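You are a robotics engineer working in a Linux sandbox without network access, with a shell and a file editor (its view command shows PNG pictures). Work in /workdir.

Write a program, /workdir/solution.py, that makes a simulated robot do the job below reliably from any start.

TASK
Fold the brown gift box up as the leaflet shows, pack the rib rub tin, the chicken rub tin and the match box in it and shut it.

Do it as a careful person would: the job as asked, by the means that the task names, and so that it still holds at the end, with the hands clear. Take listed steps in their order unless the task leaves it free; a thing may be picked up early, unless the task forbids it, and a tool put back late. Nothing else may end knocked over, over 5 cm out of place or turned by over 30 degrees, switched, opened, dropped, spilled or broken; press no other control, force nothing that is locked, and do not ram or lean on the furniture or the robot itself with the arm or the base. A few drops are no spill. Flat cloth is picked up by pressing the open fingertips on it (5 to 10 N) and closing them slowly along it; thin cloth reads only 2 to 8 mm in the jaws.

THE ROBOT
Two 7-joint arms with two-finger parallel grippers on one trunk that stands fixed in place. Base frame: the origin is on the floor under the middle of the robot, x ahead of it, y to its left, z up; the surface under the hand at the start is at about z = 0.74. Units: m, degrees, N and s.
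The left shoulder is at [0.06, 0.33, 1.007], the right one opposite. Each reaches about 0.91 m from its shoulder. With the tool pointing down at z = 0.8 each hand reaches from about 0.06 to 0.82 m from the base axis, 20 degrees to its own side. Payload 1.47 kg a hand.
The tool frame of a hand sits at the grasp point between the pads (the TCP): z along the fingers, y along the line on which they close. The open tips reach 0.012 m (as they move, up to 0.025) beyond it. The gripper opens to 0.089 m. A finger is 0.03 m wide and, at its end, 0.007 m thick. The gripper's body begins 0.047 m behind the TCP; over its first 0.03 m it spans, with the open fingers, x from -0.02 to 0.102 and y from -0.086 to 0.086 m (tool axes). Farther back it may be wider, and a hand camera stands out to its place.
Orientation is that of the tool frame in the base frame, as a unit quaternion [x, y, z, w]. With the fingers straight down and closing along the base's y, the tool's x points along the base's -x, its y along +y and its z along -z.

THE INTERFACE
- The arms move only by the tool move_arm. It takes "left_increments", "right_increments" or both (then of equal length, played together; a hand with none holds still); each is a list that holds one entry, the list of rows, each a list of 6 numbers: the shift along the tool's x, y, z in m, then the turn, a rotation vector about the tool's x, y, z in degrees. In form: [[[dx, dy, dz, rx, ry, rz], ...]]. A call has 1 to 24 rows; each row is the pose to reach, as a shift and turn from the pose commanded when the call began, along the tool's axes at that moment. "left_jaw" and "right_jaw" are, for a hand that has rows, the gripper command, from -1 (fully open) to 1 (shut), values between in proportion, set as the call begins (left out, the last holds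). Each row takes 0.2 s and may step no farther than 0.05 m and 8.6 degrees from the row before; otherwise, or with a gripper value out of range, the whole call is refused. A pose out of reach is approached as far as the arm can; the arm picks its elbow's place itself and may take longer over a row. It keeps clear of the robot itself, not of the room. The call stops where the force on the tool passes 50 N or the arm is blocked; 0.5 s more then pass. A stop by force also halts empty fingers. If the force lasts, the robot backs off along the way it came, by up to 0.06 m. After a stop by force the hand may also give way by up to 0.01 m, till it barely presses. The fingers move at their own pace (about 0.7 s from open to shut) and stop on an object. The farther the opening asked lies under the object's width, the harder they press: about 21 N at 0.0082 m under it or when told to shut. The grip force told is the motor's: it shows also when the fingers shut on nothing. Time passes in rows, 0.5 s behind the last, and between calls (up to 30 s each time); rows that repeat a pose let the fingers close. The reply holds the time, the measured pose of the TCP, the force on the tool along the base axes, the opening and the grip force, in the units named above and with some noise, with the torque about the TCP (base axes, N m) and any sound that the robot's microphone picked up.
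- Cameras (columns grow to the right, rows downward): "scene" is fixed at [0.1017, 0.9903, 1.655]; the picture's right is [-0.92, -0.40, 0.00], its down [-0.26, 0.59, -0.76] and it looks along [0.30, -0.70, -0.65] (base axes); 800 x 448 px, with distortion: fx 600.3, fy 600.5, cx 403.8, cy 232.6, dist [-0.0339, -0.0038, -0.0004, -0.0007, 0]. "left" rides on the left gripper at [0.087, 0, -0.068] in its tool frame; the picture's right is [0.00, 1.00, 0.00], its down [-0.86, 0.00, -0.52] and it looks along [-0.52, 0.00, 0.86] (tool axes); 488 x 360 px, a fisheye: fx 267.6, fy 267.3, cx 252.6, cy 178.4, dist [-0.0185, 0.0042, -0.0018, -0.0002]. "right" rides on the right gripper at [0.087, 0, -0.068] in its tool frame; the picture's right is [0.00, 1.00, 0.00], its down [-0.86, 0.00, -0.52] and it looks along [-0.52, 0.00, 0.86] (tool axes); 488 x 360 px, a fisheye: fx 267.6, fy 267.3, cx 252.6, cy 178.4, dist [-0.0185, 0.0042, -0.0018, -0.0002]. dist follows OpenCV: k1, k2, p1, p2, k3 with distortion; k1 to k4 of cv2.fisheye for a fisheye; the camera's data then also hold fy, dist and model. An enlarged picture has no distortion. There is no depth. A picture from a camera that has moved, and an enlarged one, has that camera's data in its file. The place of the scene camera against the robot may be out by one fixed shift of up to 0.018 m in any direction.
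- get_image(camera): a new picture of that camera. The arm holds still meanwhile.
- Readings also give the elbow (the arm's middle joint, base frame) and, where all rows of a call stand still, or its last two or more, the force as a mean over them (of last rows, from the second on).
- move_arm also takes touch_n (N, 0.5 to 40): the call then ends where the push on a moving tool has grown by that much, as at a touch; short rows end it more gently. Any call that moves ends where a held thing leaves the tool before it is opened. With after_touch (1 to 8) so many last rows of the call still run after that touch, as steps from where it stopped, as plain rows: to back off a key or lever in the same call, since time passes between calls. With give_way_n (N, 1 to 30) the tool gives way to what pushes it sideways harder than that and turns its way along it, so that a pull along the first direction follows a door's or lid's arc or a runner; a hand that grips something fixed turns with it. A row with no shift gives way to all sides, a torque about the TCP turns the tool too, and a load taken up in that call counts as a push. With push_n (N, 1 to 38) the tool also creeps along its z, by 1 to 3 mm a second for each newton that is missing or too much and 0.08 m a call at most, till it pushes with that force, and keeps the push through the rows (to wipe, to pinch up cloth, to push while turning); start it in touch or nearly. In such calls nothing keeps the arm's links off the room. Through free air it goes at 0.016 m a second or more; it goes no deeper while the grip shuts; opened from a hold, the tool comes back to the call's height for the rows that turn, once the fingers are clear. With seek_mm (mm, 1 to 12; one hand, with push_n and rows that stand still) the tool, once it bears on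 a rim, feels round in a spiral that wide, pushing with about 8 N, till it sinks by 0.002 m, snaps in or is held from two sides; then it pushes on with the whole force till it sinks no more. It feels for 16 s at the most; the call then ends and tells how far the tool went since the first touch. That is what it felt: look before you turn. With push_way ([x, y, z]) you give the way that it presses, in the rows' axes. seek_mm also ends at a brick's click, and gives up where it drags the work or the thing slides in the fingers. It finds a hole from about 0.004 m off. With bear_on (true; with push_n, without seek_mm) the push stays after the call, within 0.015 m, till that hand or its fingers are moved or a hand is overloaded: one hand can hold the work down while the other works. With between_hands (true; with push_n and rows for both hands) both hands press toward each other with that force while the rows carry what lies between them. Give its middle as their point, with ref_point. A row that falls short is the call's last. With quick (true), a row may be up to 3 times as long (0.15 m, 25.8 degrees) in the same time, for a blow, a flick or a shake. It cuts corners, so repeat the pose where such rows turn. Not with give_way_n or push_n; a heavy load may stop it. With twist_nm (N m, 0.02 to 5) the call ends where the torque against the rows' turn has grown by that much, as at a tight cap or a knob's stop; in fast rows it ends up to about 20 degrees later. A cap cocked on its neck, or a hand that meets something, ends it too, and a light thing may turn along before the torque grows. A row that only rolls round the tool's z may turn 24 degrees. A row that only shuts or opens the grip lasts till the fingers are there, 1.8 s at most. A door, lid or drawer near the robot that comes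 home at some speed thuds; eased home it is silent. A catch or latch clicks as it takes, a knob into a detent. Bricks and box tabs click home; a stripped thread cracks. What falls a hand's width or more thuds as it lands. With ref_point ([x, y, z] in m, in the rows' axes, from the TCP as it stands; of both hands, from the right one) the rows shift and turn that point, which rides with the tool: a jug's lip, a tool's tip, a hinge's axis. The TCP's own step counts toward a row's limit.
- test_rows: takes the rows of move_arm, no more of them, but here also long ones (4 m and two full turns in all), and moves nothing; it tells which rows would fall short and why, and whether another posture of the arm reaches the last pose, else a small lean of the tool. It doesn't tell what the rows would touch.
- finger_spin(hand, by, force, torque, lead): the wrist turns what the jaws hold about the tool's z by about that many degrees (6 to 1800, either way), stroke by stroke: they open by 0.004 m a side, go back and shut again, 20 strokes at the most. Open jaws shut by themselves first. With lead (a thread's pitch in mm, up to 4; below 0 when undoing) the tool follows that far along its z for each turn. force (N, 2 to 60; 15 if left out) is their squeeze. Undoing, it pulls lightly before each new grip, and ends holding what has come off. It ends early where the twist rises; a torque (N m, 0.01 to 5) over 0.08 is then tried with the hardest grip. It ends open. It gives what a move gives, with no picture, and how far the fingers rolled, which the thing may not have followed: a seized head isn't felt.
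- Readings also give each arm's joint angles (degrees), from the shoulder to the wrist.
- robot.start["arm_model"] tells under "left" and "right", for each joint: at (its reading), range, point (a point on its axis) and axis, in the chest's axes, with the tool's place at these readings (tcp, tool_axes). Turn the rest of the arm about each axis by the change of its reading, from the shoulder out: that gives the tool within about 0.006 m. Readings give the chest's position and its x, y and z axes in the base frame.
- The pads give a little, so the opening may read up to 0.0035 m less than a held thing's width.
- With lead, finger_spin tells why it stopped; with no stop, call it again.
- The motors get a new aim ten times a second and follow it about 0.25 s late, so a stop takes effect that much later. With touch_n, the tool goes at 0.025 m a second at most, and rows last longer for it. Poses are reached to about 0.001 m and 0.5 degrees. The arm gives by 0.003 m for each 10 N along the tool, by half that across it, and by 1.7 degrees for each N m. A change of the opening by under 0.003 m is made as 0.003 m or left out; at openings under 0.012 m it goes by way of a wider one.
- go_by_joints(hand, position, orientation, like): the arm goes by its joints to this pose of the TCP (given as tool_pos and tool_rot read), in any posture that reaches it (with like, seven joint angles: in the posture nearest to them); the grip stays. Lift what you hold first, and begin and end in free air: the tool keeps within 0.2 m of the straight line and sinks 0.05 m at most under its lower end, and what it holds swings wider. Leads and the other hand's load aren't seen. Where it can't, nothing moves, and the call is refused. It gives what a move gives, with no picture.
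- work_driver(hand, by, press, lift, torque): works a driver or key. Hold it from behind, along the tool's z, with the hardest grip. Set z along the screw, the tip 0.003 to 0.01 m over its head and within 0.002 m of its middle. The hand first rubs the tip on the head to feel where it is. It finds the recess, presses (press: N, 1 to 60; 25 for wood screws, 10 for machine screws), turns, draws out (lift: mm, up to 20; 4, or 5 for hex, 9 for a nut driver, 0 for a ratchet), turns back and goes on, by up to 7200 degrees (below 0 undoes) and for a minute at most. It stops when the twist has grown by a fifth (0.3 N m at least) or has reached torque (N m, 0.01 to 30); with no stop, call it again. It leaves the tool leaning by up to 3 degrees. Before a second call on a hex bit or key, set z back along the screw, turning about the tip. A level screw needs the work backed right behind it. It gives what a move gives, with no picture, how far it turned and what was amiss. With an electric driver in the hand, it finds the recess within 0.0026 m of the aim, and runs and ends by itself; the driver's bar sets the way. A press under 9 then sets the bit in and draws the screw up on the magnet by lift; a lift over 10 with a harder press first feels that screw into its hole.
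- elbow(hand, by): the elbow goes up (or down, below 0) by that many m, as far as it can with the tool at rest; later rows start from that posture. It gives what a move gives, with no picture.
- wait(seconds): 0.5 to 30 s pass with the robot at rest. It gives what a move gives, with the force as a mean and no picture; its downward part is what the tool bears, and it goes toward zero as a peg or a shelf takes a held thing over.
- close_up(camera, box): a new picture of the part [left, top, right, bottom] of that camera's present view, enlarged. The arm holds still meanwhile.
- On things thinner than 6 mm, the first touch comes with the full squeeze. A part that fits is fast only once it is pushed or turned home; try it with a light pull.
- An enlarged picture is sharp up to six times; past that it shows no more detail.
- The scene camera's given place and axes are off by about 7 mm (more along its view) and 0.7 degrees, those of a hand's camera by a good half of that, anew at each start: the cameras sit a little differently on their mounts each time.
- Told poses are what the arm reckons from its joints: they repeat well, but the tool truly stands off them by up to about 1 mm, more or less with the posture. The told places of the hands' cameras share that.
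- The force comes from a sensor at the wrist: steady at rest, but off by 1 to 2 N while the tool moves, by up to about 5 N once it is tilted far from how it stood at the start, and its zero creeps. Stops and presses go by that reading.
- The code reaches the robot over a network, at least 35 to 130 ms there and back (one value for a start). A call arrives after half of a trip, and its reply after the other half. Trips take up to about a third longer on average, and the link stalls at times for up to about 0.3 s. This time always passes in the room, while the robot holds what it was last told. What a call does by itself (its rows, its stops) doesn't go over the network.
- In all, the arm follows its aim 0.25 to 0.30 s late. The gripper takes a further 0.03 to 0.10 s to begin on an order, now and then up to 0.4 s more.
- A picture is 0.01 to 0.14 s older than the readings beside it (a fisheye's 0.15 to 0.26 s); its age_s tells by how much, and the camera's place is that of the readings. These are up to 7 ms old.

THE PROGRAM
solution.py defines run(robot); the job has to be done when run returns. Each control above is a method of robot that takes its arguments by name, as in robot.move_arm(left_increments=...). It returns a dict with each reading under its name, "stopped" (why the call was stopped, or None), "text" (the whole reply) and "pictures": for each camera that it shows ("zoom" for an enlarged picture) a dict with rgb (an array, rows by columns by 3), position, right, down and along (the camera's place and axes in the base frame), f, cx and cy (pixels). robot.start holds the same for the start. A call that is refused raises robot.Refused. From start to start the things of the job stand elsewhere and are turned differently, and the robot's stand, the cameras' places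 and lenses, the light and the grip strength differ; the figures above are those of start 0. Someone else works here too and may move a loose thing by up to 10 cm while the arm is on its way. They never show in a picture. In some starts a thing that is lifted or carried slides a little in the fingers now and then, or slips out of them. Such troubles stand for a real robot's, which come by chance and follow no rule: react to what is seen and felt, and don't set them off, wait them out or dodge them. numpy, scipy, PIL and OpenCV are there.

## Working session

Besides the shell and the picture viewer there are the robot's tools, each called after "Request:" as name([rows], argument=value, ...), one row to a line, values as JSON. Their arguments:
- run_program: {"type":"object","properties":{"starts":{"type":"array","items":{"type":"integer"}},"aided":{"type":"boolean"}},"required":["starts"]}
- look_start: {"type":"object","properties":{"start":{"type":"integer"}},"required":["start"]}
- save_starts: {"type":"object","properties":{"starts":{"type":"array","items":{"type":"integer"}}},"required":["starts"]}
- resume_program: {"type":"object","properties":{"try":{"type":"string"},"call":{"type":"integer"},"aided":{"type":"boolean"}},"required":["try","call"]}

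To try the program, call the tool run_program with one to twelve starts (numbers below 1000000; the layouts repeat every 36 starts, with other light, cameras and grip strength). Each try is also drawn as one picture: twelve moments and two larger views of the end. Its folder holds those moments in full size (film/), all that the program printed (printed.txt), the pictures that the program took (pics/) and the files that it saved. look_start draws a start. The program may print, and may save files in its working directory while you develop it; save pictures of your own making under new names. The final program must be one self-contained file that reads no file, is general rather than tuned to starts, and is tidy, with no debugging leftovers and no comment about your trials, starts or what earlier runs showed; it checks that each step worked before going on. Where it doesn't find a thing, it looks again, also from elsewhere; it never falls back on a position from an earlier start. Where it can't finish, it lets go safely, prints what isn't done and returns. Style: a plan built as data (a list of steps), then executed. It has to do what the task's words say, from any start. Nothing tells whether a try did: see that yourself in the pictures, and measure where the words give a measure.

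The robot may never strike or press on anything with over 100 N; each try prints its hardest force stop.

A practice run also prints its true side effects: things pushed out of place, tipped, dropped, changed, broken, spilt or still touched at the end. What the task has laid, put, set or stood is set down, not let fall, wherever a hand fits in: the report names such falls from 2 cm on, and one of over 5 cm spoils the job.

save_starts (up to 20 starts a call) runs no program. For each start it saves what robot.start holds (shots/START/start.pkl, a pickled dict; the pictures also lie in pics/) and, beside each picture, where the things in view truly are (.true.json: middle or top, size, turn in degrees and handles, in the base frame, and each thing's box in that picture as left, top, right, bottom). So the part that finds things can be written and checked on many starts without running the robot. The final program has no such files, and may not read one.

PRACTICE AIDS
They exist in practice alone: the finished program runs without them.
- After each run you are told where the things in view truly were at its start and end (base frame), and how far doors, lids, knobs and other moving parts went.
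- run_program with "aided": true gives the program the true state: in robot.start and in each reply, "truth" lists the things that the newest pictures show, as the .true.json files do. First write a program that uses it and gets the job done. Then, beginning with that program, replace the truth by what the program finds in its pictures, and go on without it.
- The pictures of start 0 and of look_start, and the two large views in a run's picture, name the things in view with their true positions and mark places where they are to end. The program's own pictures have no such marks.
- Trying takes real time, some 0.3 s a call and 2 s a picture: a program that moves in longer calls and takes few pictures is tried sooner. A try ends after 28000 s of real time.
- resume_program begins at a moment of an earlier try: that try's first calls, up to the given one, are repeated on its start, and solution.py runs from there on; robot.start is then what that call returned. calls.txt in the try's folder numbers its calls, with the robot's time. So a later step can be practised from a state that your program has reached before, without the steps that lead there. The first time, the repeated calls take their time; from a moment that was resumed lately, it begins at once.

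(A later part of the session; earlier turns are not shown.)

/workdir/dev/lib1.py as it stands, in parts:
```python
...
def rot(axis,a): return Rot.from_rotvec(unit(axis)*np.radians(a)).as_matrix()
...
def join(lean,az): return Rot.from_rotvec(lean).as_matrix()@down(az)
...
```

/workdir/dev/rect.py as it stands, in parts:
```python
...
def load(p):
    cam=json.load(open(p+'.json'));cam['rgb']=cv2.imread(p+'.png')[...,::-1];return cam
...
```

View /tmp/a.png

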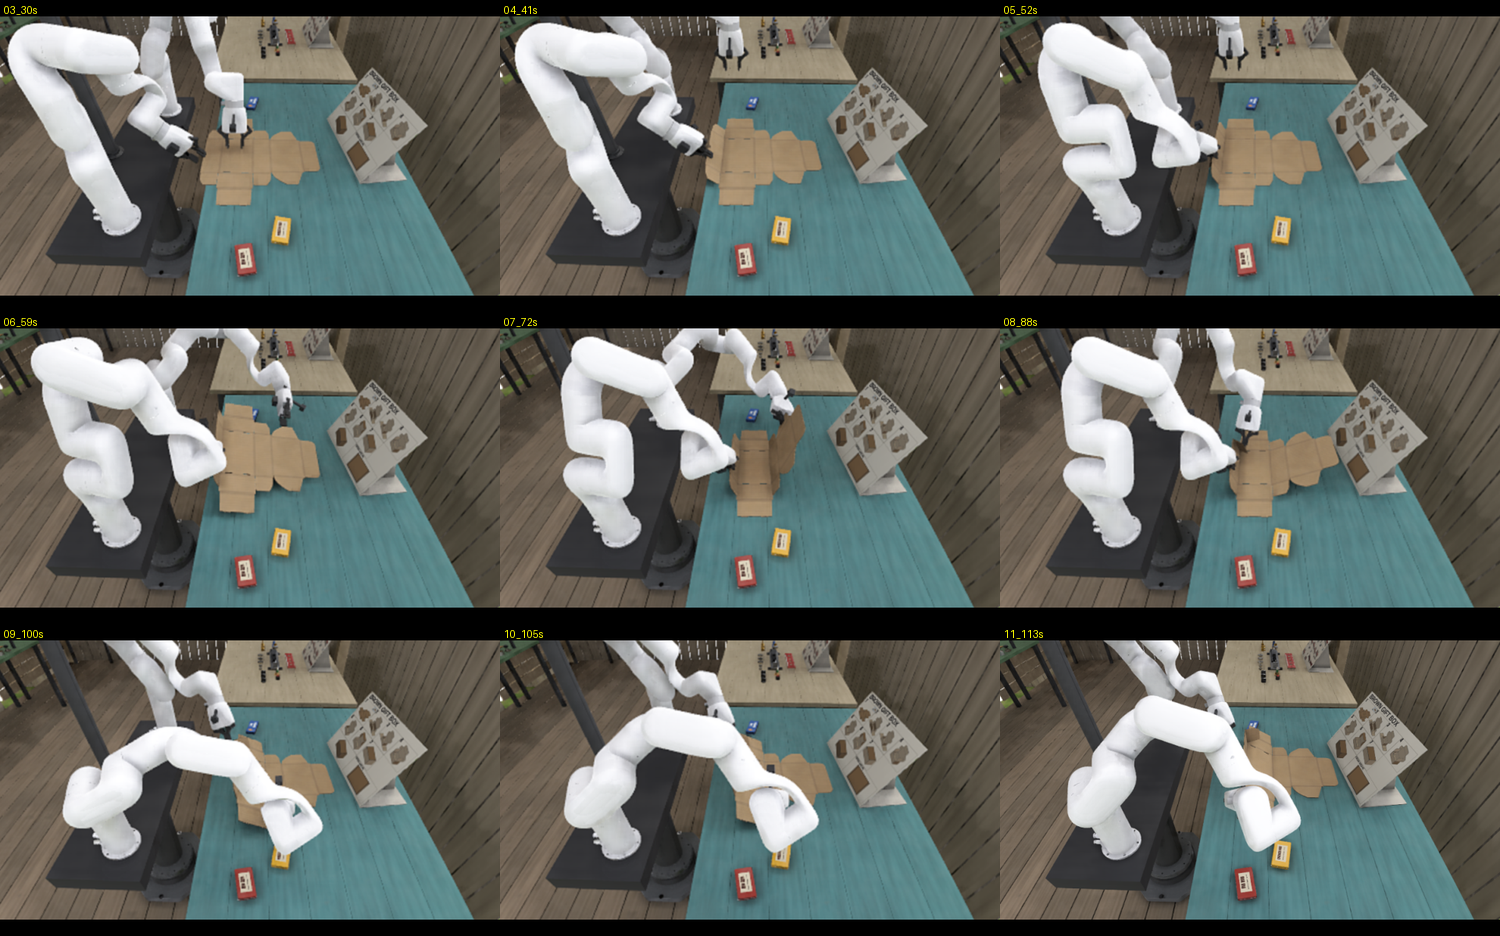

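```bash
cd /workdir; cat > dev/arm.py <<'EOF'
import pickle
_M=pickle.load(open('/workdir/shots/12/start.pkl','rb'))['arm_model']
CHEST=np.array([0,0,1.007])
def fk(h,q,full=False):
    m=_M[h]; R=np.eye(3); t=np.zeros(3); ax=[]; pt=[]
    for a,p,d in zip(m['axis'],m['point'],np.array(q)-m['at']):
        a=np.array(a); p=np.array(p); ax.append(R@a); pt.append(R@p+t+CHEST)
        Q=rot(a,d); t=t+R@(p-Q@p); R=R@Q
    pose=(R@np.array(m['tcp'])+t+CHEST,R@np.array(m['tool_axes']).T)
    return (pose,np.array(ax),np.array(pt)) if full else pose
LO,HI=np.array(_M['left']['range']).T
def jac(h,q):
    (p,R),ax,pt=fk(h,q,True); return (p,R),np.vstack([np.cross(ax,p-pt).T,ax.T])
def track(h,q,pose,pull=None,k=0.0,its=6):
    q=np.array(q,float)
    for i in range(its):
        (p,R),J=jac(h,q); e=np.r_[pose[0]-p,Rot.from_matrix(pose[1]@R.T).as_rotvec()]
        Jp=J.T@np.linalg.inv(J@J.T+1e-6*np.eye(6)); d=np.degrees(Jp@e)
        if pull is not None and (i==0 or its>6): d+=(np.eye(7)-Jp@J)@(k*(pull-q))
        q+=d*min(1,15/max(np.abs(d).max(),1e-9))
    return q
def nearest(h,pose,like):
    q=track(h,like,pose,np.array(like,float),0.3,60); q=track(h,q,pose)
    return q
EOF
cat > /tmp/d3.py <<'EOF'
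exec(open('/workdir/dev/lib1.py').read()); exec(open('/workdir/dev/arm.py').read())
L=[json.loads(l) for l in open('runs/021_start12/log.jsonl')]
rows=[]
for a,b in zip(L,L[1:]):
    for h,ps in (b['rows'] or {}).items():
        if b['r']['stopped'] or len(ps)<3: continue
        q0=np.array(a['r'][h+'_joint angles']); q=q0
        for p,qq in ps: q=track(h,q,(np.array(p),Rot.from_quat(qq).as_matrix()))
        q1=np.array(b['r'][h+'_joint angles'])
        _,J=jac(h,q1); n=np.linalg.svd(J)[2][-1]; n*=np.sign(n[2])
        rows.append(f"{b['tag'][:10]:10} {h[0]} {len(ps):2} true {np.round(q1).astype(int)} null diff {(q1-q)@n:6.1f} n={np.round(n,1)}")
print('\n'.join(rows[::2]))
EOF
python3 /tmp/d3.py
```

```text
           l 24 true [  9  -7   9 135   1  52   2] null diff   -0.1 n=[-0.7 -0.   0.7 -0.   0.1  0.  -0.1]
above      l  5 true [ 11  21  15 120  15  34  13] null diff    0.2 n=[-0.6  0.1  0.6  0.  -0.4 -0.1  0.3]
press      l  5 true [ 12  28  14 120  15  28  12] null diff   -0.0 n=[-0.5  0.1  0.5  0.  -0.5 -0.1  0.4]
drag       l 15 true [  4  14  22 143  26  18   1] null diff    0.8 n=[-0.6  0.1  0.6  0.  -0.4 -0.1  0.3]
up         l  3 true [  4   5  22 143  25  28   4] null diff   -0.7 n=[-0.7  0.   0.7  0.  -0.1 -0.   0.1]
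press      l  5 true [  5  17  20 137  21  22   5] null diff   -0.0 n=[-0.6  0.1  0.6  0.  -0.4 -0.1  0.3]
up         l  3 true [  4   9  21 137  22  30   6] null diff   -0.3 n=[-0.7  0.   0.7  0.  -0.2 -0.   0.2]
pre hook   r 18 true [ 36   1  34 158 -88  42  59] null diff   -2.1 n=[-0.7  0.   0.7 -0.  -0.   0.   0. ]
hold       l  8 true [ -2  20  38 140  40  14 -95] null diff    0.1 n=[-0.5  0.1  0.5  0.1 -0.5 -0.1  0.4]
lift       r  6 true [ 32   2  30 156 -94  39  57] null diff   -0.0 n=[-0.7  0.   0.7  0.  -0.   0.  -0. ]
fold front r 24 true [ 26  -2  20 151 -31  22 -17] null diff    1.7 n=[-0.7 -0.   0.7  0.   0.  -0.  -0. ]
lift blank r  8 true [-102  -12  106  152  -93  -52   17] null diff   -3.3 n=[-0.6  0.4  0.6 -0.  -0.2  0.4  0. ]
onto wing  l  3 true [-22  50  22  94  64  70 -37] null diff    0.2 n=[-0.5  0.1  0.7  0.  -0.4 -0.3  0.1]
fold back  r 18 true [-91 -21 111 159 -64 -41  -4] null diff    1.6 n=[-0.4  0.5  0.5  0.1  0.2  0.4 -0.4]
fold back  r 12 true [-101  -26  117  149  -69  -43    4] null diff   -0.3 n=[-0.5  0.5  0.5  0.1  0.1  0.4 -0.3]
fold back  r 10 true [-101  -27  117  149  -68  -43    3] null diff   -0.0 n=[-0.5  0.5  0.5  0.1  0.1  0.4 -0.3]
ear        l 13 true [ -34   35   54  127   55   17 -128] null diff    0.7 n=[-0.4  0.3  0.4  0.1 -0.6 -0.3  0.4]
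to ear     l  6 true [ -47   23   52  143   45   41 -129] null diff   -2.0 n=[-0.6  0.3  0.6  0.  -0.4 -0.2  0.3]
ear back   l  8 true [ -51   16   48  131   38   59 -122] null diff   -0.8 n=[-0.6  0.2  0.7  0.  -0.2 -0.1  0.2]
to hold    l 10 true [ -36  -47   45  170   85   61 -148] null diff  -15.2 n=[-0.5 -0.4  0.5 -0.   0.2  0.5 -0. ]
to ear     r  9 true [-160  -67  140   83  -88  -77   34] null diff   33.9 n=[-0.4  0.3  0.6  0.  -0.5  0.4 -0. ]
ear back   r  8 true [-158  -54  133   95  -95  -83   32] null diff    0.6 n=[-0.4  0.3  0.6 -0.  -0.4  0.4  0. ]
ear        r 13 true [-142  -52  137  108 -101  -82   33] null diff   -0.9 n=[-0.4  0.3  0.6 -0.  -0.4  0.4  0.1]
```

```bash
cd /workdir; ls; ls dev runs; wc -l dev/*.py; cat dev/lib1.py
```

```text
dev
pics
runs
shots
solution.py
start0
dev:
arm.py
clear.py
e1.py
e10.py
e11.py
e12.py
e13.py
e2.py
e3.py
e4.py
e5.py
e6.py
e7.py
e8.py
e9.py
geo.py
lib0.py
lib1.py
model.py
mont.py
rect.py
s1.py
s2.py
tops.py

runs:
003_start4
004_start12
005_start12
006_start12
007_start12
008_start12
009_start12
010_start12
011_start12
012_start12
013_start12
014_start12
015_start12
016_start12
017_start12
018_start12
019_start12
020_start12
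021_start12
   24 dev/arm.py
   53 dev/clear.py
   37 dev/e1.py
   34 dev/e10.py
   27 dev/e11.py
   27 dev/e12.py
   27 dev/e13.py
   23 dev/e2.py
   20 dev/e3.py
   31 dev/e4.py
   30 dev/e5.py
   19 dev/e6.py
   42 dev/e7.py
   27 dev/e8.py
   39 dev/e9.py
   19 dev/geo.py
   78 dev/lib0.py
  113 dev/lib1.py
   50 dev/model.py
   19 dev/mont.py
   25 dev/rect.py
   59 dev/s1.py
  109 dev/s2.py
   15 dev/tops.py
  947 total
import json
import numpy as np, cv2
from scipy.spatial.transform import Rotation as Rot
np.set_printoptions(precision=4, suppress=True, linewidth=200)
UP=np.array([0,0,1.0]); HANDS=('left','right'); SIDE={'left':-1,'right':1}; OTHER={'left':'right','right':'left'}
def unit(v):
    v=np.asarray(v,float); return v/np.linalg.norm(v)
def rz(a): return Rot.from_euler('z',a,degrees=True).as_matrix()
def rot(axis,a): return Rot.from_rotvec(unit(axis)*np.radians(a)).as_matrix()
def sin(a): return np.sin(np.radians(a))
def cos(a): return np.cos(np.radians(a))
def wrap(a): return (a+180)%360-180
def frame(z,x):
    z=unit(z); x=np.asarray(x,float); x=unit(x-z*(x@z)); return np.column_stack([x,np.cross(z,x),z])
def tipz(opening):
    s=np.clip((opening/2-0.009)/0.055,-1,1)
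    return 0.055*np.sqrt(1-s*s)-0.0299
def jaw(opening): return float(np.clip(1-2*opening/0.0889,-1,1))
def tip(p,R,opening=0.0,off=(0,0,0)):
    return (np.asarray(p)-R@(np.array([0,0,tipz(opening)])+np.array(off)/1000),R)
def back(pose,d): return (pose[0]-pose[1][:,2]*d,pose[1])
def shifted(pose,v): return (pose[0]+np.asarray(v),pose[1])
def turned(pose,point,axis,a):
    Q=rot(axis,a); return (point+Q@(pose[0]-point),Q@pose[1])
def down(az): return frame(-UP,[cos(az),sin(az),0])
def split(R,hand):
    z=R[:,2]; ax=np.cross(-UP,z); n=np.linalg.norm(ax)
    lean=ax/n*np.arctan2(n,-z[2]) if n>1e-9 else np.zeros(3)
    x=Rot.from_rotvec(-lean).apply(R[:,0]); low=150 if hand=='left' else -150
    return lean,(np.degrees(np.arctan2(x[1],x[0]))-low)%360+low
def join(lean,az): return Rot.from_rotvec(lean).as_matrix()@down(az)
def between(hand,a,b,t):
    (la,aa),(lb,ab)=split(a[1],hand),split(b[1],hand)
    return (a[0]+(b[0]-a[0])*t,join(la+(lb-la)*t,aa+(ab-aa)*t))
def apart(a,b): return np.degrees(Rot.from_matrix(a[1].T@b[1]).magnitude())
class Rig:
    def __init__(s,robot):
        s.robot=robot; s.r=robot.start; s.cmd={h:s.meas(h) for h in HANDS}; s.verbose=0; s.tr={}; s.calls=0; s.unsure=set(HANDS)
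        s.log=open('log.jsonl','w'); s.note(s.r,'start')
    def note(s,r,tag='',rows=None):
        for t in r.get('truth',[]) or []: s.tr[t['name'].replace('brown gift box ','')]=t
        s.now=[t['name'].replace('brown gift box ','') for t in r.get('truth',[]) or []]
        d={k:(np.asarray(v).tolist() if not isinstance(v,(str,type(None))) else v) for k,v in r.items() if k.startswith(('left_','right_','time','stopped'))}
        s.log.write(json.dumps(dict(tag=tag,r=d,truth=r.get('truth'),rows=rows))+'\n'); s.log.flush()
    def meas(s,h): return np.array(s.r[h+'_tool_pos']),Rot.from_quat(s.r[h+'_tool_rot']).as_matrix()
    def force(s,h): return np.array(s.r.get(h+'_mean force',s.r[h+'_contact_force']))
    def sync(s,h):
        p,R=s.meas(h); f=R.T@s.force(h)
        s.cmd[h]=(p-R@(f*np.array([1.5e-4,1.5e-4,3e-4])),R)
    def rows(s,h,poses):
        p0,R0=s.cmd[h]
        return [[[float(v) for v in np.r_[R0.T@(p-p0),Rot.from_matrix(R0.T@R).as_rotvec(degrees=True)]] for p,R in poses]]
    def dense(s,ways,step,turn):
        n=max(len(w) for w in ways.values()); out={h:[] for h in ways}; last={h:s.cmd[h] for h in ways}
        for i in range(n):
            nxt={h:w[min(i,len(w)-1)] for h,w in ways.items()}; k=1
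            for h in ways:
                m=[between(h,last[h],nxt[h],t) for t in np.linspace(0,1,9)]
                k=max(k,int(np.ceil(np.linalg.norm(nxt[h][0]-last[h][0])/step-1e-6)),int(np.ceil(8*max(apart(a,b) for a,b in zip(m,m[1:]))/turn-1e-6)))
            for h in ways: out[h]+=[between(h,last[h],nxt[h],j/k) for j in range(1,k+1)]
            last=nxt
        return out
    def move(s,ways,step=0.04,turn=8,jaws={},tag='',free=False,**kw):
        """free: the move ends in free air, so the commanded pose may be read off the measured one."""
        d=s.dense(ways,step,turn); way=kw.pop('push_way',None); first=True
        while d and len(next(iter(d.values()))):
            a=dict(kw); part={h:d[h][:24] for h in d}
            for h in d:
                a[h+'_increments']=s.rows(h,part[h])
                if h in jaws and first: a[h+'_jaw']=jaw(jaws[h])
                if way is not None: a['push_way']=[float(v) for v in s.cmd[h][1].T@unit(way)]
            s.r=s.robot.move_arm(**a); s.calls+=1; first=False
            s.note(s.r,tag,{h:[[p.tolist(),Rot.from_matrix(R).as_quat().tolist()] for p,R in part[h]] for h in d})
            for h in d:
                s.cmd[h]=want=part[h][-1]; p,R=s.meas(h); err=(p-want[0])*1000
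                if s.r['stopped']: s.cmd[h]=(p,R); s.unsure.add(h)
                elif 'push_n' in kw:
                    w=unit(way); s.cmd[h]=shifted(want,w*((p-want[0])@w-s.force(h)@w*4.5e-4)); s.unsure.add(h)
                elif free and h in s.unsure and len(d[h])<=24:
                    s.cmd[h]=(p,R); s.unsure.discard(h)
                if s.verbose or s.r['stopped'] or (np.linalg.norm(err)>6 and 'push_n' not in kw) or apart((p,R),want)>3:
                    print(f"#{s.calls}[{tag}] {h[0]} err={np.round(err,1)} {apart((p,R),want):.1f} F={np.round(s.force(h),1)} o={s.r[h+'_opening']*1000:.1f} {np.round(s.r[h+'_joint angles']).astype(int)}{(s.r['stopped'] or '')[8:85]}")
            extra=[l for l in s.r['text'].split('\n') if not l.startswith(('left_','right_','time','chest','left joints','right joints','stops so','stopped in'))]
            if extra: print('   >>',tag,str(extra)[:200])
            if s.r['stopped'] and not (free and 'left the tool' in s.r['stopped']): break
            if s.r['stopped']:
                k=int(s.r['stopped'].split()[3]); d=s.dense({h:d[h][min(k,len(d[h]))-1:] for h in d},step*1.01,turn*1.01)
            else: d={h:d[h][24:] for h in d}
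        return s.r
    def grip(s,**jaws): return s.move({h:[s.cmd[h]] for h in jaws},jaws=jaws,tag='grip')
    def wait(s,t): s.r=s.robot.wait(seconds=t); s.calls+=1; s.note(s.r,'wait')
    def pic(s,cam='scene'):
        r=s.robot.get_image(camera=cam); s.calls+=1; s.note(r,'pic'); return r['pictures'][cam]
    def zoom(s,box,cam='scene'):
        r=s.robot.close_up(camera=cam,box=[int(v) for v in box]); s.calls+=1; s.note(r,'pic'); return r['pictures']['zoom']
    def box(s):
        b=s.tr['brown gift box']; return Box(b['centre'],b['yaw'])
    def angles(s,tag=''):
        b=s.tr['brown gift box']; short=lambda n:''.join(w[0] for w in n.split())
        print(f'#{s.calls}',tag,b['centre'],b['yaw'],b['tilt'],' '.join(f"{short(n)}={t['now']}" for n,t in sorted(s.tr.items()) if 'now' in t and n in s.now and abs(t['now'])>0.9))
class Box:
    def __init__(s,c,yaw,z=0.74):
        s.c=np.array([c[0],c[1],z]); s.yaw=yaw; s.R=rz(yaw)
    def P(s,x,y,z): return s.c+s.R@np.array([x,y,z])/1000
    def V(s,x,y,z): return s.R@np.array([x,y,z],float)
    def wall(s,end,a,x,v,slant=0,cam=1,opening=0.003,n=0):
        """Pinch pose on the front (end=-1) or back wall standing at angle a."""
        out=np.array([0,end*cos(a),sin(a)]); inside=np.array([0,-end*sin(a),cos(a)]); X=np.array([1.,0,0])
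        p=np.array([x,end*66.5,1.4])+v*out+n*inside
        z=-out*cos(slant)-X*sin(slant)
        return tip(s.P(*p),frame(s.R@z,s.R@(cam*(X*cos(slant)-out*sin(slant)))),opening)
def home(h,az=None):
    return (np.array([0.40,-0.30*SIDE[h],1.0]),down(az if az is not None else (270 if h=='left' else 90)))
```

```bash
cd /workdir; cat dev/model.py; cat dev/s2.py
```

```text
# Blank in its own frame (mm): x to the right, y towards the lid, z up. Creases lie at half the card's thickness.
CARD=2.8
def mirrored(half): return half+[(-x,y) for x,y in reversed(half)]
def panels():
    P={'floor':(None,None,None,mirrored([(108.2,-66.5),(108.2,66.5)]))}
    P['front']=('floor',(0,-66.5),(-1,0),mirrored([(0,-129.5),(7,-132.5),(10,-139.5),(104.8,-139.5),(104.8,-66.5)]))
    P['back']=('floor',(0,66.5),(1,0),mirrored([(104.8,66.5),(104.8,139.7)]))
    P['lid']=('back',(0,139.7),(1,0),mirrored([(97,139.7),(97,269)]))
    P['flap']=('lid',(0,269),(1,0),mirrored([(92,269),(92,315),(89.3,325.5),(82,332.8),(72,335.5)]))
    for side,s in SIDE.items():
        put=lambda pts,e=1:[(s*x,e*y) for x,y in pts]
        for wall,e in (('front',-1),('back',1)):
            P[f'{side} {wall} ear']=(wall,(s*104.8,0),(0,-s),put([(104.8,68.5),(165.5,68.5),(165.5,122),(142,134),(104.8,137)],e))
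        P[f'{side} outer']=('floor',(s*108.2,0),(0,-s),put([(108.2,-66.5),(181.3,-66.5),(181.3,66.5),(108.2,66.5)]))
        P[f'{side} top']=(f'{side} outer',(s*181.3,0),(0,-s),put([(181.3,-63),(188.1,-63),(188.1,63),(181.3,63)]))
        P[f'{side} inner']=(f'{side} top',(s*188.1,0),(0,-s),put([(188.1,-63),(260,-61),(260,-48),(263,-46),(263,-24),(260,-22),(260,22),(263,24),(263,46),(260,48),(260,61),(188.1,63)]))
        P[f'{side} wing']=('lid',(s*97,0),(0,-s),put([(97,141),(112,143),(128,150),(143,163),(154,179),(159,195),(159,237),(97,262)]))
    return P
PANELS=panels()
class Blank:
    """Pose of the floor (R, c) and the angle of every crease."""
    def __init__(s,c,R,angles=None): s.c=np.array(c,float); s.R=R; s.a=dict(angles or {})
    def bent(s,**a): return Blank(s.c,s.R,{**s.a,**{k.replace('_',' '):v for k,v in a.items()}})
    def with_(s,a): return Blank(s.c,s.R,{**s.a,**a})
    def moved(s,v): return Blank(s.c+v,s.R,s.a)
    def swung(s,point,axis,a):
        Q=rot(s.R@np.array(axis,float),a); p=s.P(*point); return Blank(p+Q@(s.c-p),Q@s.R,s.a)
    def frame(s,name):
        if name=='floor': return s.R,s.c
        parent,at,axis,_=PANELS[name]; R,c=s.frame(parent)
        Q=rot([*axis,0],s.a.get(name,0)); p=np.array([*at,CARD/2])/1000
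        return R@Q,c+R@(p-Q@p)
    def P(s,x,y,z=CARD/2,on='floor'):
        R,c=s.frame(on); return c+R@np.array([x,y,z])/1000
    def V(s,x,y,z,on='floor'): return s.frame(on)[0]@np.array([x,y,z],float)
    def pinch(s,on,x,y,inward,camera,opening=0.003):
        """Fingertips at (x, y) of a panel, pointing along `inward` in its plane."""
        return tip(s.P(x,y,on=on),frame(s.V(*inward,0,on),s.V(*camera,0,on)),opening)
    @property
    def yaw(s): return np.degrees(np.arctan2(s.R[1,0],s.R[0,0]))
def flat(c,yaw,z=0.74,angles=None): return Blank([c[0],c[1],z],rz(yaw),angles)
TRUE={'front':'front wall','back':'back wall','lid':'lid','flap':'tuck flap'}
for _s in HANDS:
    TRUE.update({f'{_s} front ear':f'{_s} front ear',f'{_s} back ear':f'{_s} back ear',f'{_s} outer':f'{_s} outer wall',f'{_s} top':f'{_s} wall top',f'{_s} inner':f'{_s} inner wall',f'{_s} wing':f'{_s} lid wing'})
def truebox(g):
    b=g.tr['brown gift box']; yaw=b['yaw']
    for a,c in (('left inner wall','right inner wall'),('left outer wall','right outer wall')):
        if a in g.now and c in g.now:
            d=np.array(g.tr[c]['pivot'])-g.tr[a]['pivot']; yaw=np.degrees(np.arctan2(d[1],d[0])); break
    return flat(b['centre'],yaw,angles={k:g.tr[v]['now'] for k,v in TRUE.items() if v in g.tr})
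REST=68
def lowest(B): return min(B.P(x,y,0,on=n)[2] for n,v in PANELS.items() for x,y in v[3])
def grounded(B,z=0.74): return B.moved(UP*(z-lowest(B)))
def holding(B,h,x=55,slant=28):
    s=SIDE[h]; return B.pinch('front',s*x,-114.5,(-s*sin(slant),cos(slant)),(-s,0))
def steps(a,b,d): return np.linspace(a,b,int(np.ceil(abs(b-a)/d))+1)[1:]
def stroke(g,B,shift,turn):
    m=B.P(0,30,0)
    def pair(t,z):
        u=rz(turn*(t-0.5))@np.array([0,1.,0]); c=m+shift*t+UP*z
        return {h:tip(c-SIDE[h]*0.11*u,rot([1,0,0],SIDE[h]*15)@down(0)) for h in HANDS}
    ways=lambda L:{h:[w[h] for w in L] for h in HANDS}
    g.move(ways([pair(0,0.05)]),jaws=dict(left=0,right=0),tag='above',free=True)
    g.move(ways([pair(0,0.007)]),step=0.025,tag='near')
    g.move(ways([pair(0,0.007)]*5),push_n=8,push_way=-UP,tag='press')
    dz={h:g.cmd[h][0]-pair(0,0.007)[h][0] for h in HANDS}
    n=int(np.clip(np.ceil((np.linalg.norm(shift)+0.11*abs(np.radians(turn)))/0.008),2,24))
    g.move(ways([{h:shifted(w,dz[h]) for h,w in pair(t,0.007).items()} for t in np.linspace(0,1,n+1)[1:]]),push_n=8,push_way=-UP,tag='drag')
    g.move(ways([pair(1,0.05)]),step=0.02,tag='up',free=True)
def drag(g,goal):
    for i in range(8):
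        B=truebox(g); g.angles('drag')
        turn=wrap(goal.yaw-B.yaw); shift=goal.P(0,30,0)-B.P(0,30,0)
        if abs(turn)<2 and abs(shift[0])<0.005 and abs(shift[1])<0.015: return
        stroke(g,B,shift/0.78,np.clip(turn/0.52,-64,64))
def hold_floor(g,B,h,x,y,force=20):
    R=rot(B.V(0,1,0),SIDE[h]*25)@frame(-UP,B.V(SIDE[h]*-1,0,0))
    P=lambda z:tip(B.P(x,y,z),R,0.05)
    g.move({h:[P(60),P(14)]},jaws={h:0.05},tag='to floor')
    g.move({h:[P(12)]*8},push_n=force,push_way=-UP,bear_on=True,tag='hold')
def front_wall(g):
    B=truebox(g)
    W=lambda a:B.bent(front=a).pinch('front',50,-111.5,(0,1),(-1,0))
    hook=shifted(W(45),B.V(0,-0.012,-0.033))
    g.move({'right':[shifted(g.cmd['right'],UP*0.05),shifted(back(hook,0.05),UP*0.05),back(hook,0.04)]},jaws=dict(right=0.04),tag='pre hook')
    hold_floor(g,B,'left',-30,-10)
    g.move({'right':[hook]},step=0.015,tag='hook')
    g.move({'right':[W(45)]},step=0.006,tag='lift')
    g.grip(right=0); g.angles('pinched')
    g.move({'left':[back(g.cmd['left'],0.1),home('left')]},tag='away',free=True)
    g.move({'right':[W(a) for a in [*steps(45,131,6),131,*steps(131,REST,7)]]},tag='fold front')
    g.grip(right=0.02); g.angles('front')
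    B=truebox(g).bent(front=REST)
    g.move({'right':[holding(B,'right')]},free=True,tag='reseat'); g.grip(right=0); g.angles('reseat')
def back_wall(g):
    B=truebox(g).bent(front=REST); goal=flat([0.5,0],-90)
    def state(roll,pitch,back,lid,front,go):
        F=flat(B.c+(goal.c-B.c)*go,B.yaw+(goal.yaw-B.yaw)*go,angles=dict(front=REST+front,back=back,lid=lid))
        return grounded(F.swung((0,-66.5,0),(0,1,0),roll).swung((0,-66.5,0),(1,0,0),-pitch))
    def path(keys,n): return [state(*(np.array(a)+(np.array(b)-a)*t)) for a,b,k in zip(keys,keys[1:],n) for t in np.linspace(0,1,k+1)[1:]]
    wing=lambda S:S.pinch('left wing',-132,210,(1,0),(0,1))
    K0=(15,10,0,0,0,0); H=state(*K0)
    g.move({'right':[holding(S,'right') for S in path([(0,)*6,K0],[8])]},tag='lift blank'); g.angles('lifted')
    print(np.round(H.P(-128,205,on='left wing'),3),g.tr['left lid wing']['centre'])
    g.move({'left':[shifted(back(wing(H),0.09),UP*0.06),back(wing(H),0.06)]},jaws=dict(left=0.05),tag='to wing',free=True)
    g.move({'left':[wing(H)]},step=0.02,tag='onto wing'); g.grip(left=0); g.angles('wing')
    for keys,n in (([K0,(8,14,40,8,10,0),(0,0,70,0,0,0.3)],[10,8]),([(0,0,70,0,0,0.3),(0,0,131,-12,0,1)],[12]),([(0,0,131,-12,0,1),(0,0,REST,0,0,1)],[10])):
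        L=path(keys,n); g.verbose=1
        g.move({'left':[wing(S) for S in L],'right':[holding(S,'right') for S in L]},tag='fold back'); g.angles(); g.verbose=0
    g.grip(left=0.05)
    g.move({'left':[back(g.cmd['left'],0.08)]},free=True,tag='off wing'); g.angles('back')
def ears(g,h):
    s=SIDE[h]; B=truebox(g)
    for wall,e in (('back',1),('front',-1)):
        on=f'{h} {wall} ear'
        R=frame(B.V(-s*sin(45),e*sin(10),-cos(45)),B.V(-s,0,1))
        def at(f,r=42,n=-10,w=0): return tip(B.with_({on:f,wall:B.a[wall]+w}).P(s*(104.8+r),e*(66.5+32),n,on),R)
        start=at(0,n=-22)
        g.move({h:[back(start,0.07),start]},jaws={h:0},tag='to ear',free=True)
        lean=lambda f:0 if wall=='front' else 10*sin(min(f*2,180))
        g.move({h:[at(f,w=lean(f)) for f in np.linspace(0,140,13)]},tag='ear'); g.angles('ear in')
        g.move({h:[at(f,n=-14) for f in np.linspace(140,50,7)[1:]]+[back(at(50,n=-14),0.08)]},tag='ear back'); g.angles('ear')
def let_go(g,h):
    g.grip(**{h:0.03}); g.move({h:[back(g.cmd[h],0.06),shifted(back(g.cmd[h],0.12),[0,-SIDE[h]*0.1,0])]},free=True,tag='let go')
def take_hold(g,h):
    B=truebox(g); P=holding(B,h)
    g.move({h:[shifted(back(P,0.12),[0,-SIDE[h]*0.1,0]),back(P,0.06)]},jaws={h:0.03},tag='to hold',free=True)
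    g.move({h:[P]},step=0.02,tag='onto hold'); g.grip(**{h:0}); g.angles('held')
def side_wall(g,h):
    s=SIDE[h]; o=OTHER[h]; B=truebox(g); B=B.bent(front=np.round(B.a['front']))
    def finger(X,z,lean,opening=0.0):
        """The inner finger's pad edge at (X, z)."""
        R=rot(B.V(0,1,0),s*lean)@rot(B.V(1,0,0),25)@frame(-UP,B.V(0,1,0))
        inward=np.sign(R[:,1]@B.V(-s,0,0))
        return tip(B.P(s*X,10,z),R,opening,(0,inward*opening*500,0))
    rolled=lambda a:holding(B.swung((-s*108.2,0,0),(0,1,0),-s*a).bent(front=B.a['front']+0.8*a),o)
    start=finger(236,13,50)
    g.move({h:[shifted(back(start,0.1),B.V(s*0.04,0,0.02)),shifted(start,B.V(s*0.055,0,0.004))],o:[rolled(5),rolled(11)]},jaws={h:0},tag='roll',free=True); g.angles('rolled')
    g.move({h:[start]},step=0.02,tag='under')
    g.move({o:[rolled(5),rolled(0)]},step=0.01,tag='unroll'); g.angles('on finger')
    arc=[finger(108.2+r*cos(a)+8*sin(a),1.4+r*sin(a)-8*cos(a),l) for a,r,l in zip(np.linspace(15,95,12),np.linspace(128,118,12),np.linspace(50,35,12))]
    g.move({h:arc[:6]},tag='raise'); g.angles('raise')
    g.move({h:arc[6:]},tag='raise'); g.angles('raised'); g.verbose=1
    g.zoom([300,120,540,300])
    for X,z,lean,op in ((78,125,25,0.08),(62,105,15,0.08),(55,82,5,0.08),(55,50,0,0.08),(70,45,0,0.045),(70,32,0,0.045),(100,32,0,0.01)):
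        g.move({h:[finger(X,z,lean,op)]},step=0.008,jaws={h:op if op>0.02 else 0},tag='roll'); g.angles(f'{X},{z}')
    g.zoom([300,120,540,300])
    g.grip(**{h:0.04}); g.angles('open'); g.verbose=0
    g.move({h:[back(g.cmd[h],0.08),home(h)]},free=True,tag='off'); g.angles('side')
def run(robot):
    g=Rig(robot)
    g.move({h:[(g.cmd[h][0]*[1,0,1]+[0,-0.2*SIDE[h],0],g.cmd[h][1]),(np.array([0.45,-0.2*SIDE[h],0.9]),down(0))] for h in HANDS},free=True)
    drag(g,flat([0.315+0.1095,0],-90))
    front_wall(g)
    back_wall(g)
    ears(g,'left')
    let_go(g,'right'); take_hold(g,'left')
    ears(g,'right')
    g.zoom([300,120,540,300])
```

```bash
cd /workdir; cat dev/clear.py dev/arm.py dev/rect.py dev/geo.py dev/mont.py
```

```text
exec(open('/workdir/dev/lib1.py').read()); exec(open('/workdir/dev/model.py').read())
def _samples(poly,d=5):
    poly=np.array(poly,float); pts=[]
    for a,b in zip(poly,np.roll(poly,-1,0)):
        n=int(np.linalg.norm(b-a)/2.5)+1; pts+=[a+(b-a)*t for t in np.arange(n)/n]
    c=poly.astype(np.float32)
    pts+=[(x,y) for x in np.arange(poly[:,0].min(),poly[:,0].max(),d) for y in np.arange(poly[:,1].min(),poly[:,1].max(),d) if cv2.pointPolygonTest(c,(float(x),float(y)),False)>0]
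    p=np.array(pts); return np.c_[p,np.full(len(p),1.4)]/1000
SAMP={n:_samples(v[3]) for n,v in PANELS.items()}
def parts(o):
    o=o*1000; zt=tipz(o/1000)*1000; L=[]
    for s,nm in ((1,'+'),(-1,'-')):
        L.append(('tip'+nm,'b',(0,s*(o/2+3.15),zt-21),(16,3.15,21)))
        L.append(('tip'+nm,'b',(0,s*(o/2+9.3),zt-26),(8.5,3,18)))
        L.append(('link','c',(0,s*(o/2+8),zt-44),(0,s*(o/2+26),zt-61),7.5))
        L.append(('link','c',(0,s*(o/2+28),zt-63),(0,s*(o/2+31),zt-80),9))
        L.append(('link','c',(0,s*(o/2+31),zt-80),(0,s*35,-91),9))
        for x in (-9,9): L.append(('link','c',(x,s*(o/2+11),zt-46),(x,s*20,-76),6))
    L+=[('body','b',(0,0,-56),(22,30,9)),('body','b',(0,0,-80),(30,45,15)),('body','b',(0,0,-122),(37,52,28)),('block','b',(-48,0,-125),(12,25,25)),
        ('cam','c',(90,0,-76),(90,0,-76),24),('cam','c',(37,0,-130),(87,0,-78),7),('wrist','c',(0,0,-190),(0,0,-250),47)]
    return L
def sdf(part,q):
    if part[1]=='b':
        d=np.abs(q-part[2])-part[3]; return np.linalg.norm(np.maximum(d,0),axis=1)+np.minimum(d.max(1),0)
    a,b=np.array(part[2],float),np.array(part[3],float); ab=b-a; t=np.clip((q-a)@ab/max(ab@ab,1e-9),0,1)
    return np.linalg.norm(q-a-t[:,None]*ab,axis=1)-part[4]
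_S=np.array([v for v in np.ndindex(3,3,3)],float)-1
def skin(o):
    out=[]
    for p in parts(o):
        if p[1]=='b': out.append((p[0],np.array(p[2])+_S*p[3]))
        else:
            u=_S[np.abs(_S).sum(1)>0]; u=u/np.linalg.norm(u,axis=1)[:,None]
            out.append((p[0],np.vstack([np.array(p[2])+(np.array(p[3])-p[2])*t+u*p[4] for t in (0,.5,1)])))
    return out
def clear(B,hands,show=12):
    """hands: {name:(pose,opening)} -> sorted list of (mm, what)"""
    res={}
    W={n:(lambda R,c:SAMP[n]@R.T+c)(*B.frame(n)) for n in PANELS} if B else {}
    def put(k,d): res[k]=min(res.get(k,1e9),d)
    for h,((p,R),o) in hands.items():
        for n,w in W.items():
            q=(w-p)@R*1000
            if np.linalg.norm(q-[0,0,-100],axis=1).min()>230: continue
            for part in parts(o): put((h[0]+':'+part[0],n),sdf(part,q).min()-1.4)
        for nm,q in skin(o):
            w=q/1000@R.T+p; put((h[0]+':'+nm,'table'),(w[:,2].min()-0.74)*1000)
            for h2,((p2,R2),o2) in hands.items():
                if h2>h:
                    for part in parts(o2): put((h[0]+':'+nm,h2[0]+':'+part[0]),sdf(part,(w-p2)@R2*1000).min())
    return sorted((d,k) for k,d in res.items() if d<show)
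def say(tag,B,hands,show=12,skip=()):
    print(tag,'; '.join(f'{a}~{b} {d:.0f}' for d,(a,b) in clear(B,hands,show) if not any(s[0] in a and s[1] in b for s in skip)))
import pickle
_M=pickle.load(open('/workdir/shots/12/start.pkl','rb'))['arm_model']
CHEST=np.array([0,0,1.007])
def fk(h,q,full=False):
    m=_M[h]; R=np.eye(3); t=np.zeros(3); ax=[]; pt=[]
    for a,p,d in zip(m['axis'],m['point'],np.array(q)-m['at']):
        a=np.array(a); p=np.array(p); ax.append(R@a); pt.append(R@p+t+CHEST)
        Q=rot(a,d); t=t+R@(p-Q@p); R=R@Q
    pose=(R@np.array(m['tcp'])+t+CHEST,R@np.array(m['tool_axes']).T)
    return (pose,np.array(ax),np.array(pt)) if full else pose
LO,HI=np.array(_M['left']['range']).T
def jac(h,q):
    (p,R),ax,pt=fk(h,q,True); return (p,R),np.vstack([np.cross(ax,p-pt).T,ax.T])
def track(h,q,pose,pull=None,k=0.0,its=6):
    q=np.array(q,float)
    for i in range(its):
        (p,R),J=jac(h,q); e=np.r_[pose[0]-p,Rot.from_matrix(pose[1]@R.T).as_rotvec()]
        Jp=J.T@np.linalg.inv(J@J.T+1e-6*np.eye(6)); d=np.degrees(Jp@e)
        if pull is not None and (i==0 or its>6): d+=(np.eye(7)-Jp@J)@(k*(pull-q))
        q+=d*min(1,15/max(np.abs(d).max(),1e-9))
    return q
def nearest(h,pose,like):
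    q=track(h,like,pose,np.array(like,float),0.3,60); q=track(h,q,pose)
    return q
import json,numpy as np,cv2
def proj(cam,P):
    P=np.asarray(P,float)
    d=P-np.array(cam['position'])
    x=d@np.array(cam['right']);y=d@np.array(cam['down']);z=d@np.array(cam['along'])
    f=cam['f'];fy=cam.get('fy',f)
    m=cam.get('model')
    if m=='fisheye':
        r=np.hypot(x,y)+1e-12;th=np.arctan2(r,z);k=cam['dist'];t2=th*th
        td=th*(1+t2*(k[0]+t2*(k[1]+t2*(k[2]+t2*k[3]))))
        a=x/r*td;b=y/r*td
    else:
        a=x/z;b=y/z
        if m=='radial':
            k1,k2,p1,p2,k3=cam['dist'];r2=a*a+b*b;g=1+r2*(k1+r2*(k2+r2*k3))
            a,b=a*g+2*p1*a*b+p2*(r2+2*a*a),b*g+p1*(r2+2*b*b)+2*p2*a*b
    return np.stack([f*a+cam['cx'],fy*b+cam['cy']],-1)
def load(p):
    cam=json.load(open(p+'.json'));cam['rgb']=cv2.imread(p+'.png')[...,::-1];return cam
def rectify(cam,c,yaw,x0,x1,y0,y1,res,z):
    a=np.radians(yaw);u=np.array([np.cos(a),np.sin(a),0]);v=np.array([-np.sin(a),np.cos(a),0])
    X,Y=np.meshgrid(np.arange(x0,x1,res),np.arange(y1,y0,-res))
    P=np.array([c[0],c[1],z])+X[...,None]*u+Y[...,None]*v
    q=proj(cam,P).astype(np.float32)
    return cv2.remap(np.ascontiguousarray(cam['rgb']),q[...,0],q[...,1],cv2.INTER_CUBIC)
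import json,pickle,numpy as np,collections
def truth(s):
    T={}
    for c in ['scene','left','right']:
        for t in json.load(open(f'/workdir/shots/{s}/pics/000_{c}.true.json'))['things']: T[t['name']]=t
    return T
if __name__=='__main__':
    acc=collections.defaultdict(list)
    for s in range(36):
        T=truth(s)
        b=T['brown gift box']; c=np.array(b['centre']); a=np.radians(b['yaw'])
        R=np.array([[np.cos(a),np.sin(a),0],[-np.sin(a),np.cos(a),0],[0,0,1]])
        for n,t in T.items():
            if n.startswith('brown gift box '):
                for k in ['centre','pivot','top']:
                    if k in t: acc[n[15:],k].append(R@(np.array(t[k])-c))
                if 'handles' in t: acc[n[15:],'handle'].append(R@(np.array(t['handles'][0])-c))
                if 'axis' in t: acc[n[15:],'axis'].append(R@(np.array(t['axis']))/1000)
    for k in sorted(acc): print(k,len(acc[k]),np.round(np.mean(acc[k],0)*1000,1),np.round(np.std(acc[k],0)*1000,1))
import sys,glob,os
from PIL import Image, ImageDraw
# usage: mont.py run cols width pattern [first last]
run=sys.argv[1]
if run=='last': run=sorted(glob.glob('/workdir/runs/*'))[-1]
elif not os.path.isdir(run): run=sorted(glob.glob(f'/workdir/runs/{run}*'))[-1]
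cols=int(sys.argv[2]);w=int(sys.argv[3])
fs=[]
for pat in sys.argv[4].split(','): fs+=glob.glob(f'{run}/{pat}.png')
fs=sorted(set(fs))
if len(sys.argv)>5: fs=fs[int(sys.argv[5]):(int(sys.argv[6]) if len(sys.argv)>6 else None)]
ims=[Image.open(f).convert('RGB') for f in fs]
ims=[i.resize((w,int(i.height*w/i.width)),Image.LANCZOS) for i in ims]
h=max(i.height for i in ims);rows=(len(ims)+cols-1)//cols
W=Image.new('RGB',(cols*w,rows*h))
for k,(i,f) in enumerate(zip(ims,fs)):
    ImageDraw.Draw(i).text((4,4),os.path.basename(f)[:-4],fill=(255,255,0))
    W.paste(i,((k%cols)*w,(k//cols)*h))
W.save('/tmp/a.png');print(run,len(fs),W.size)
```

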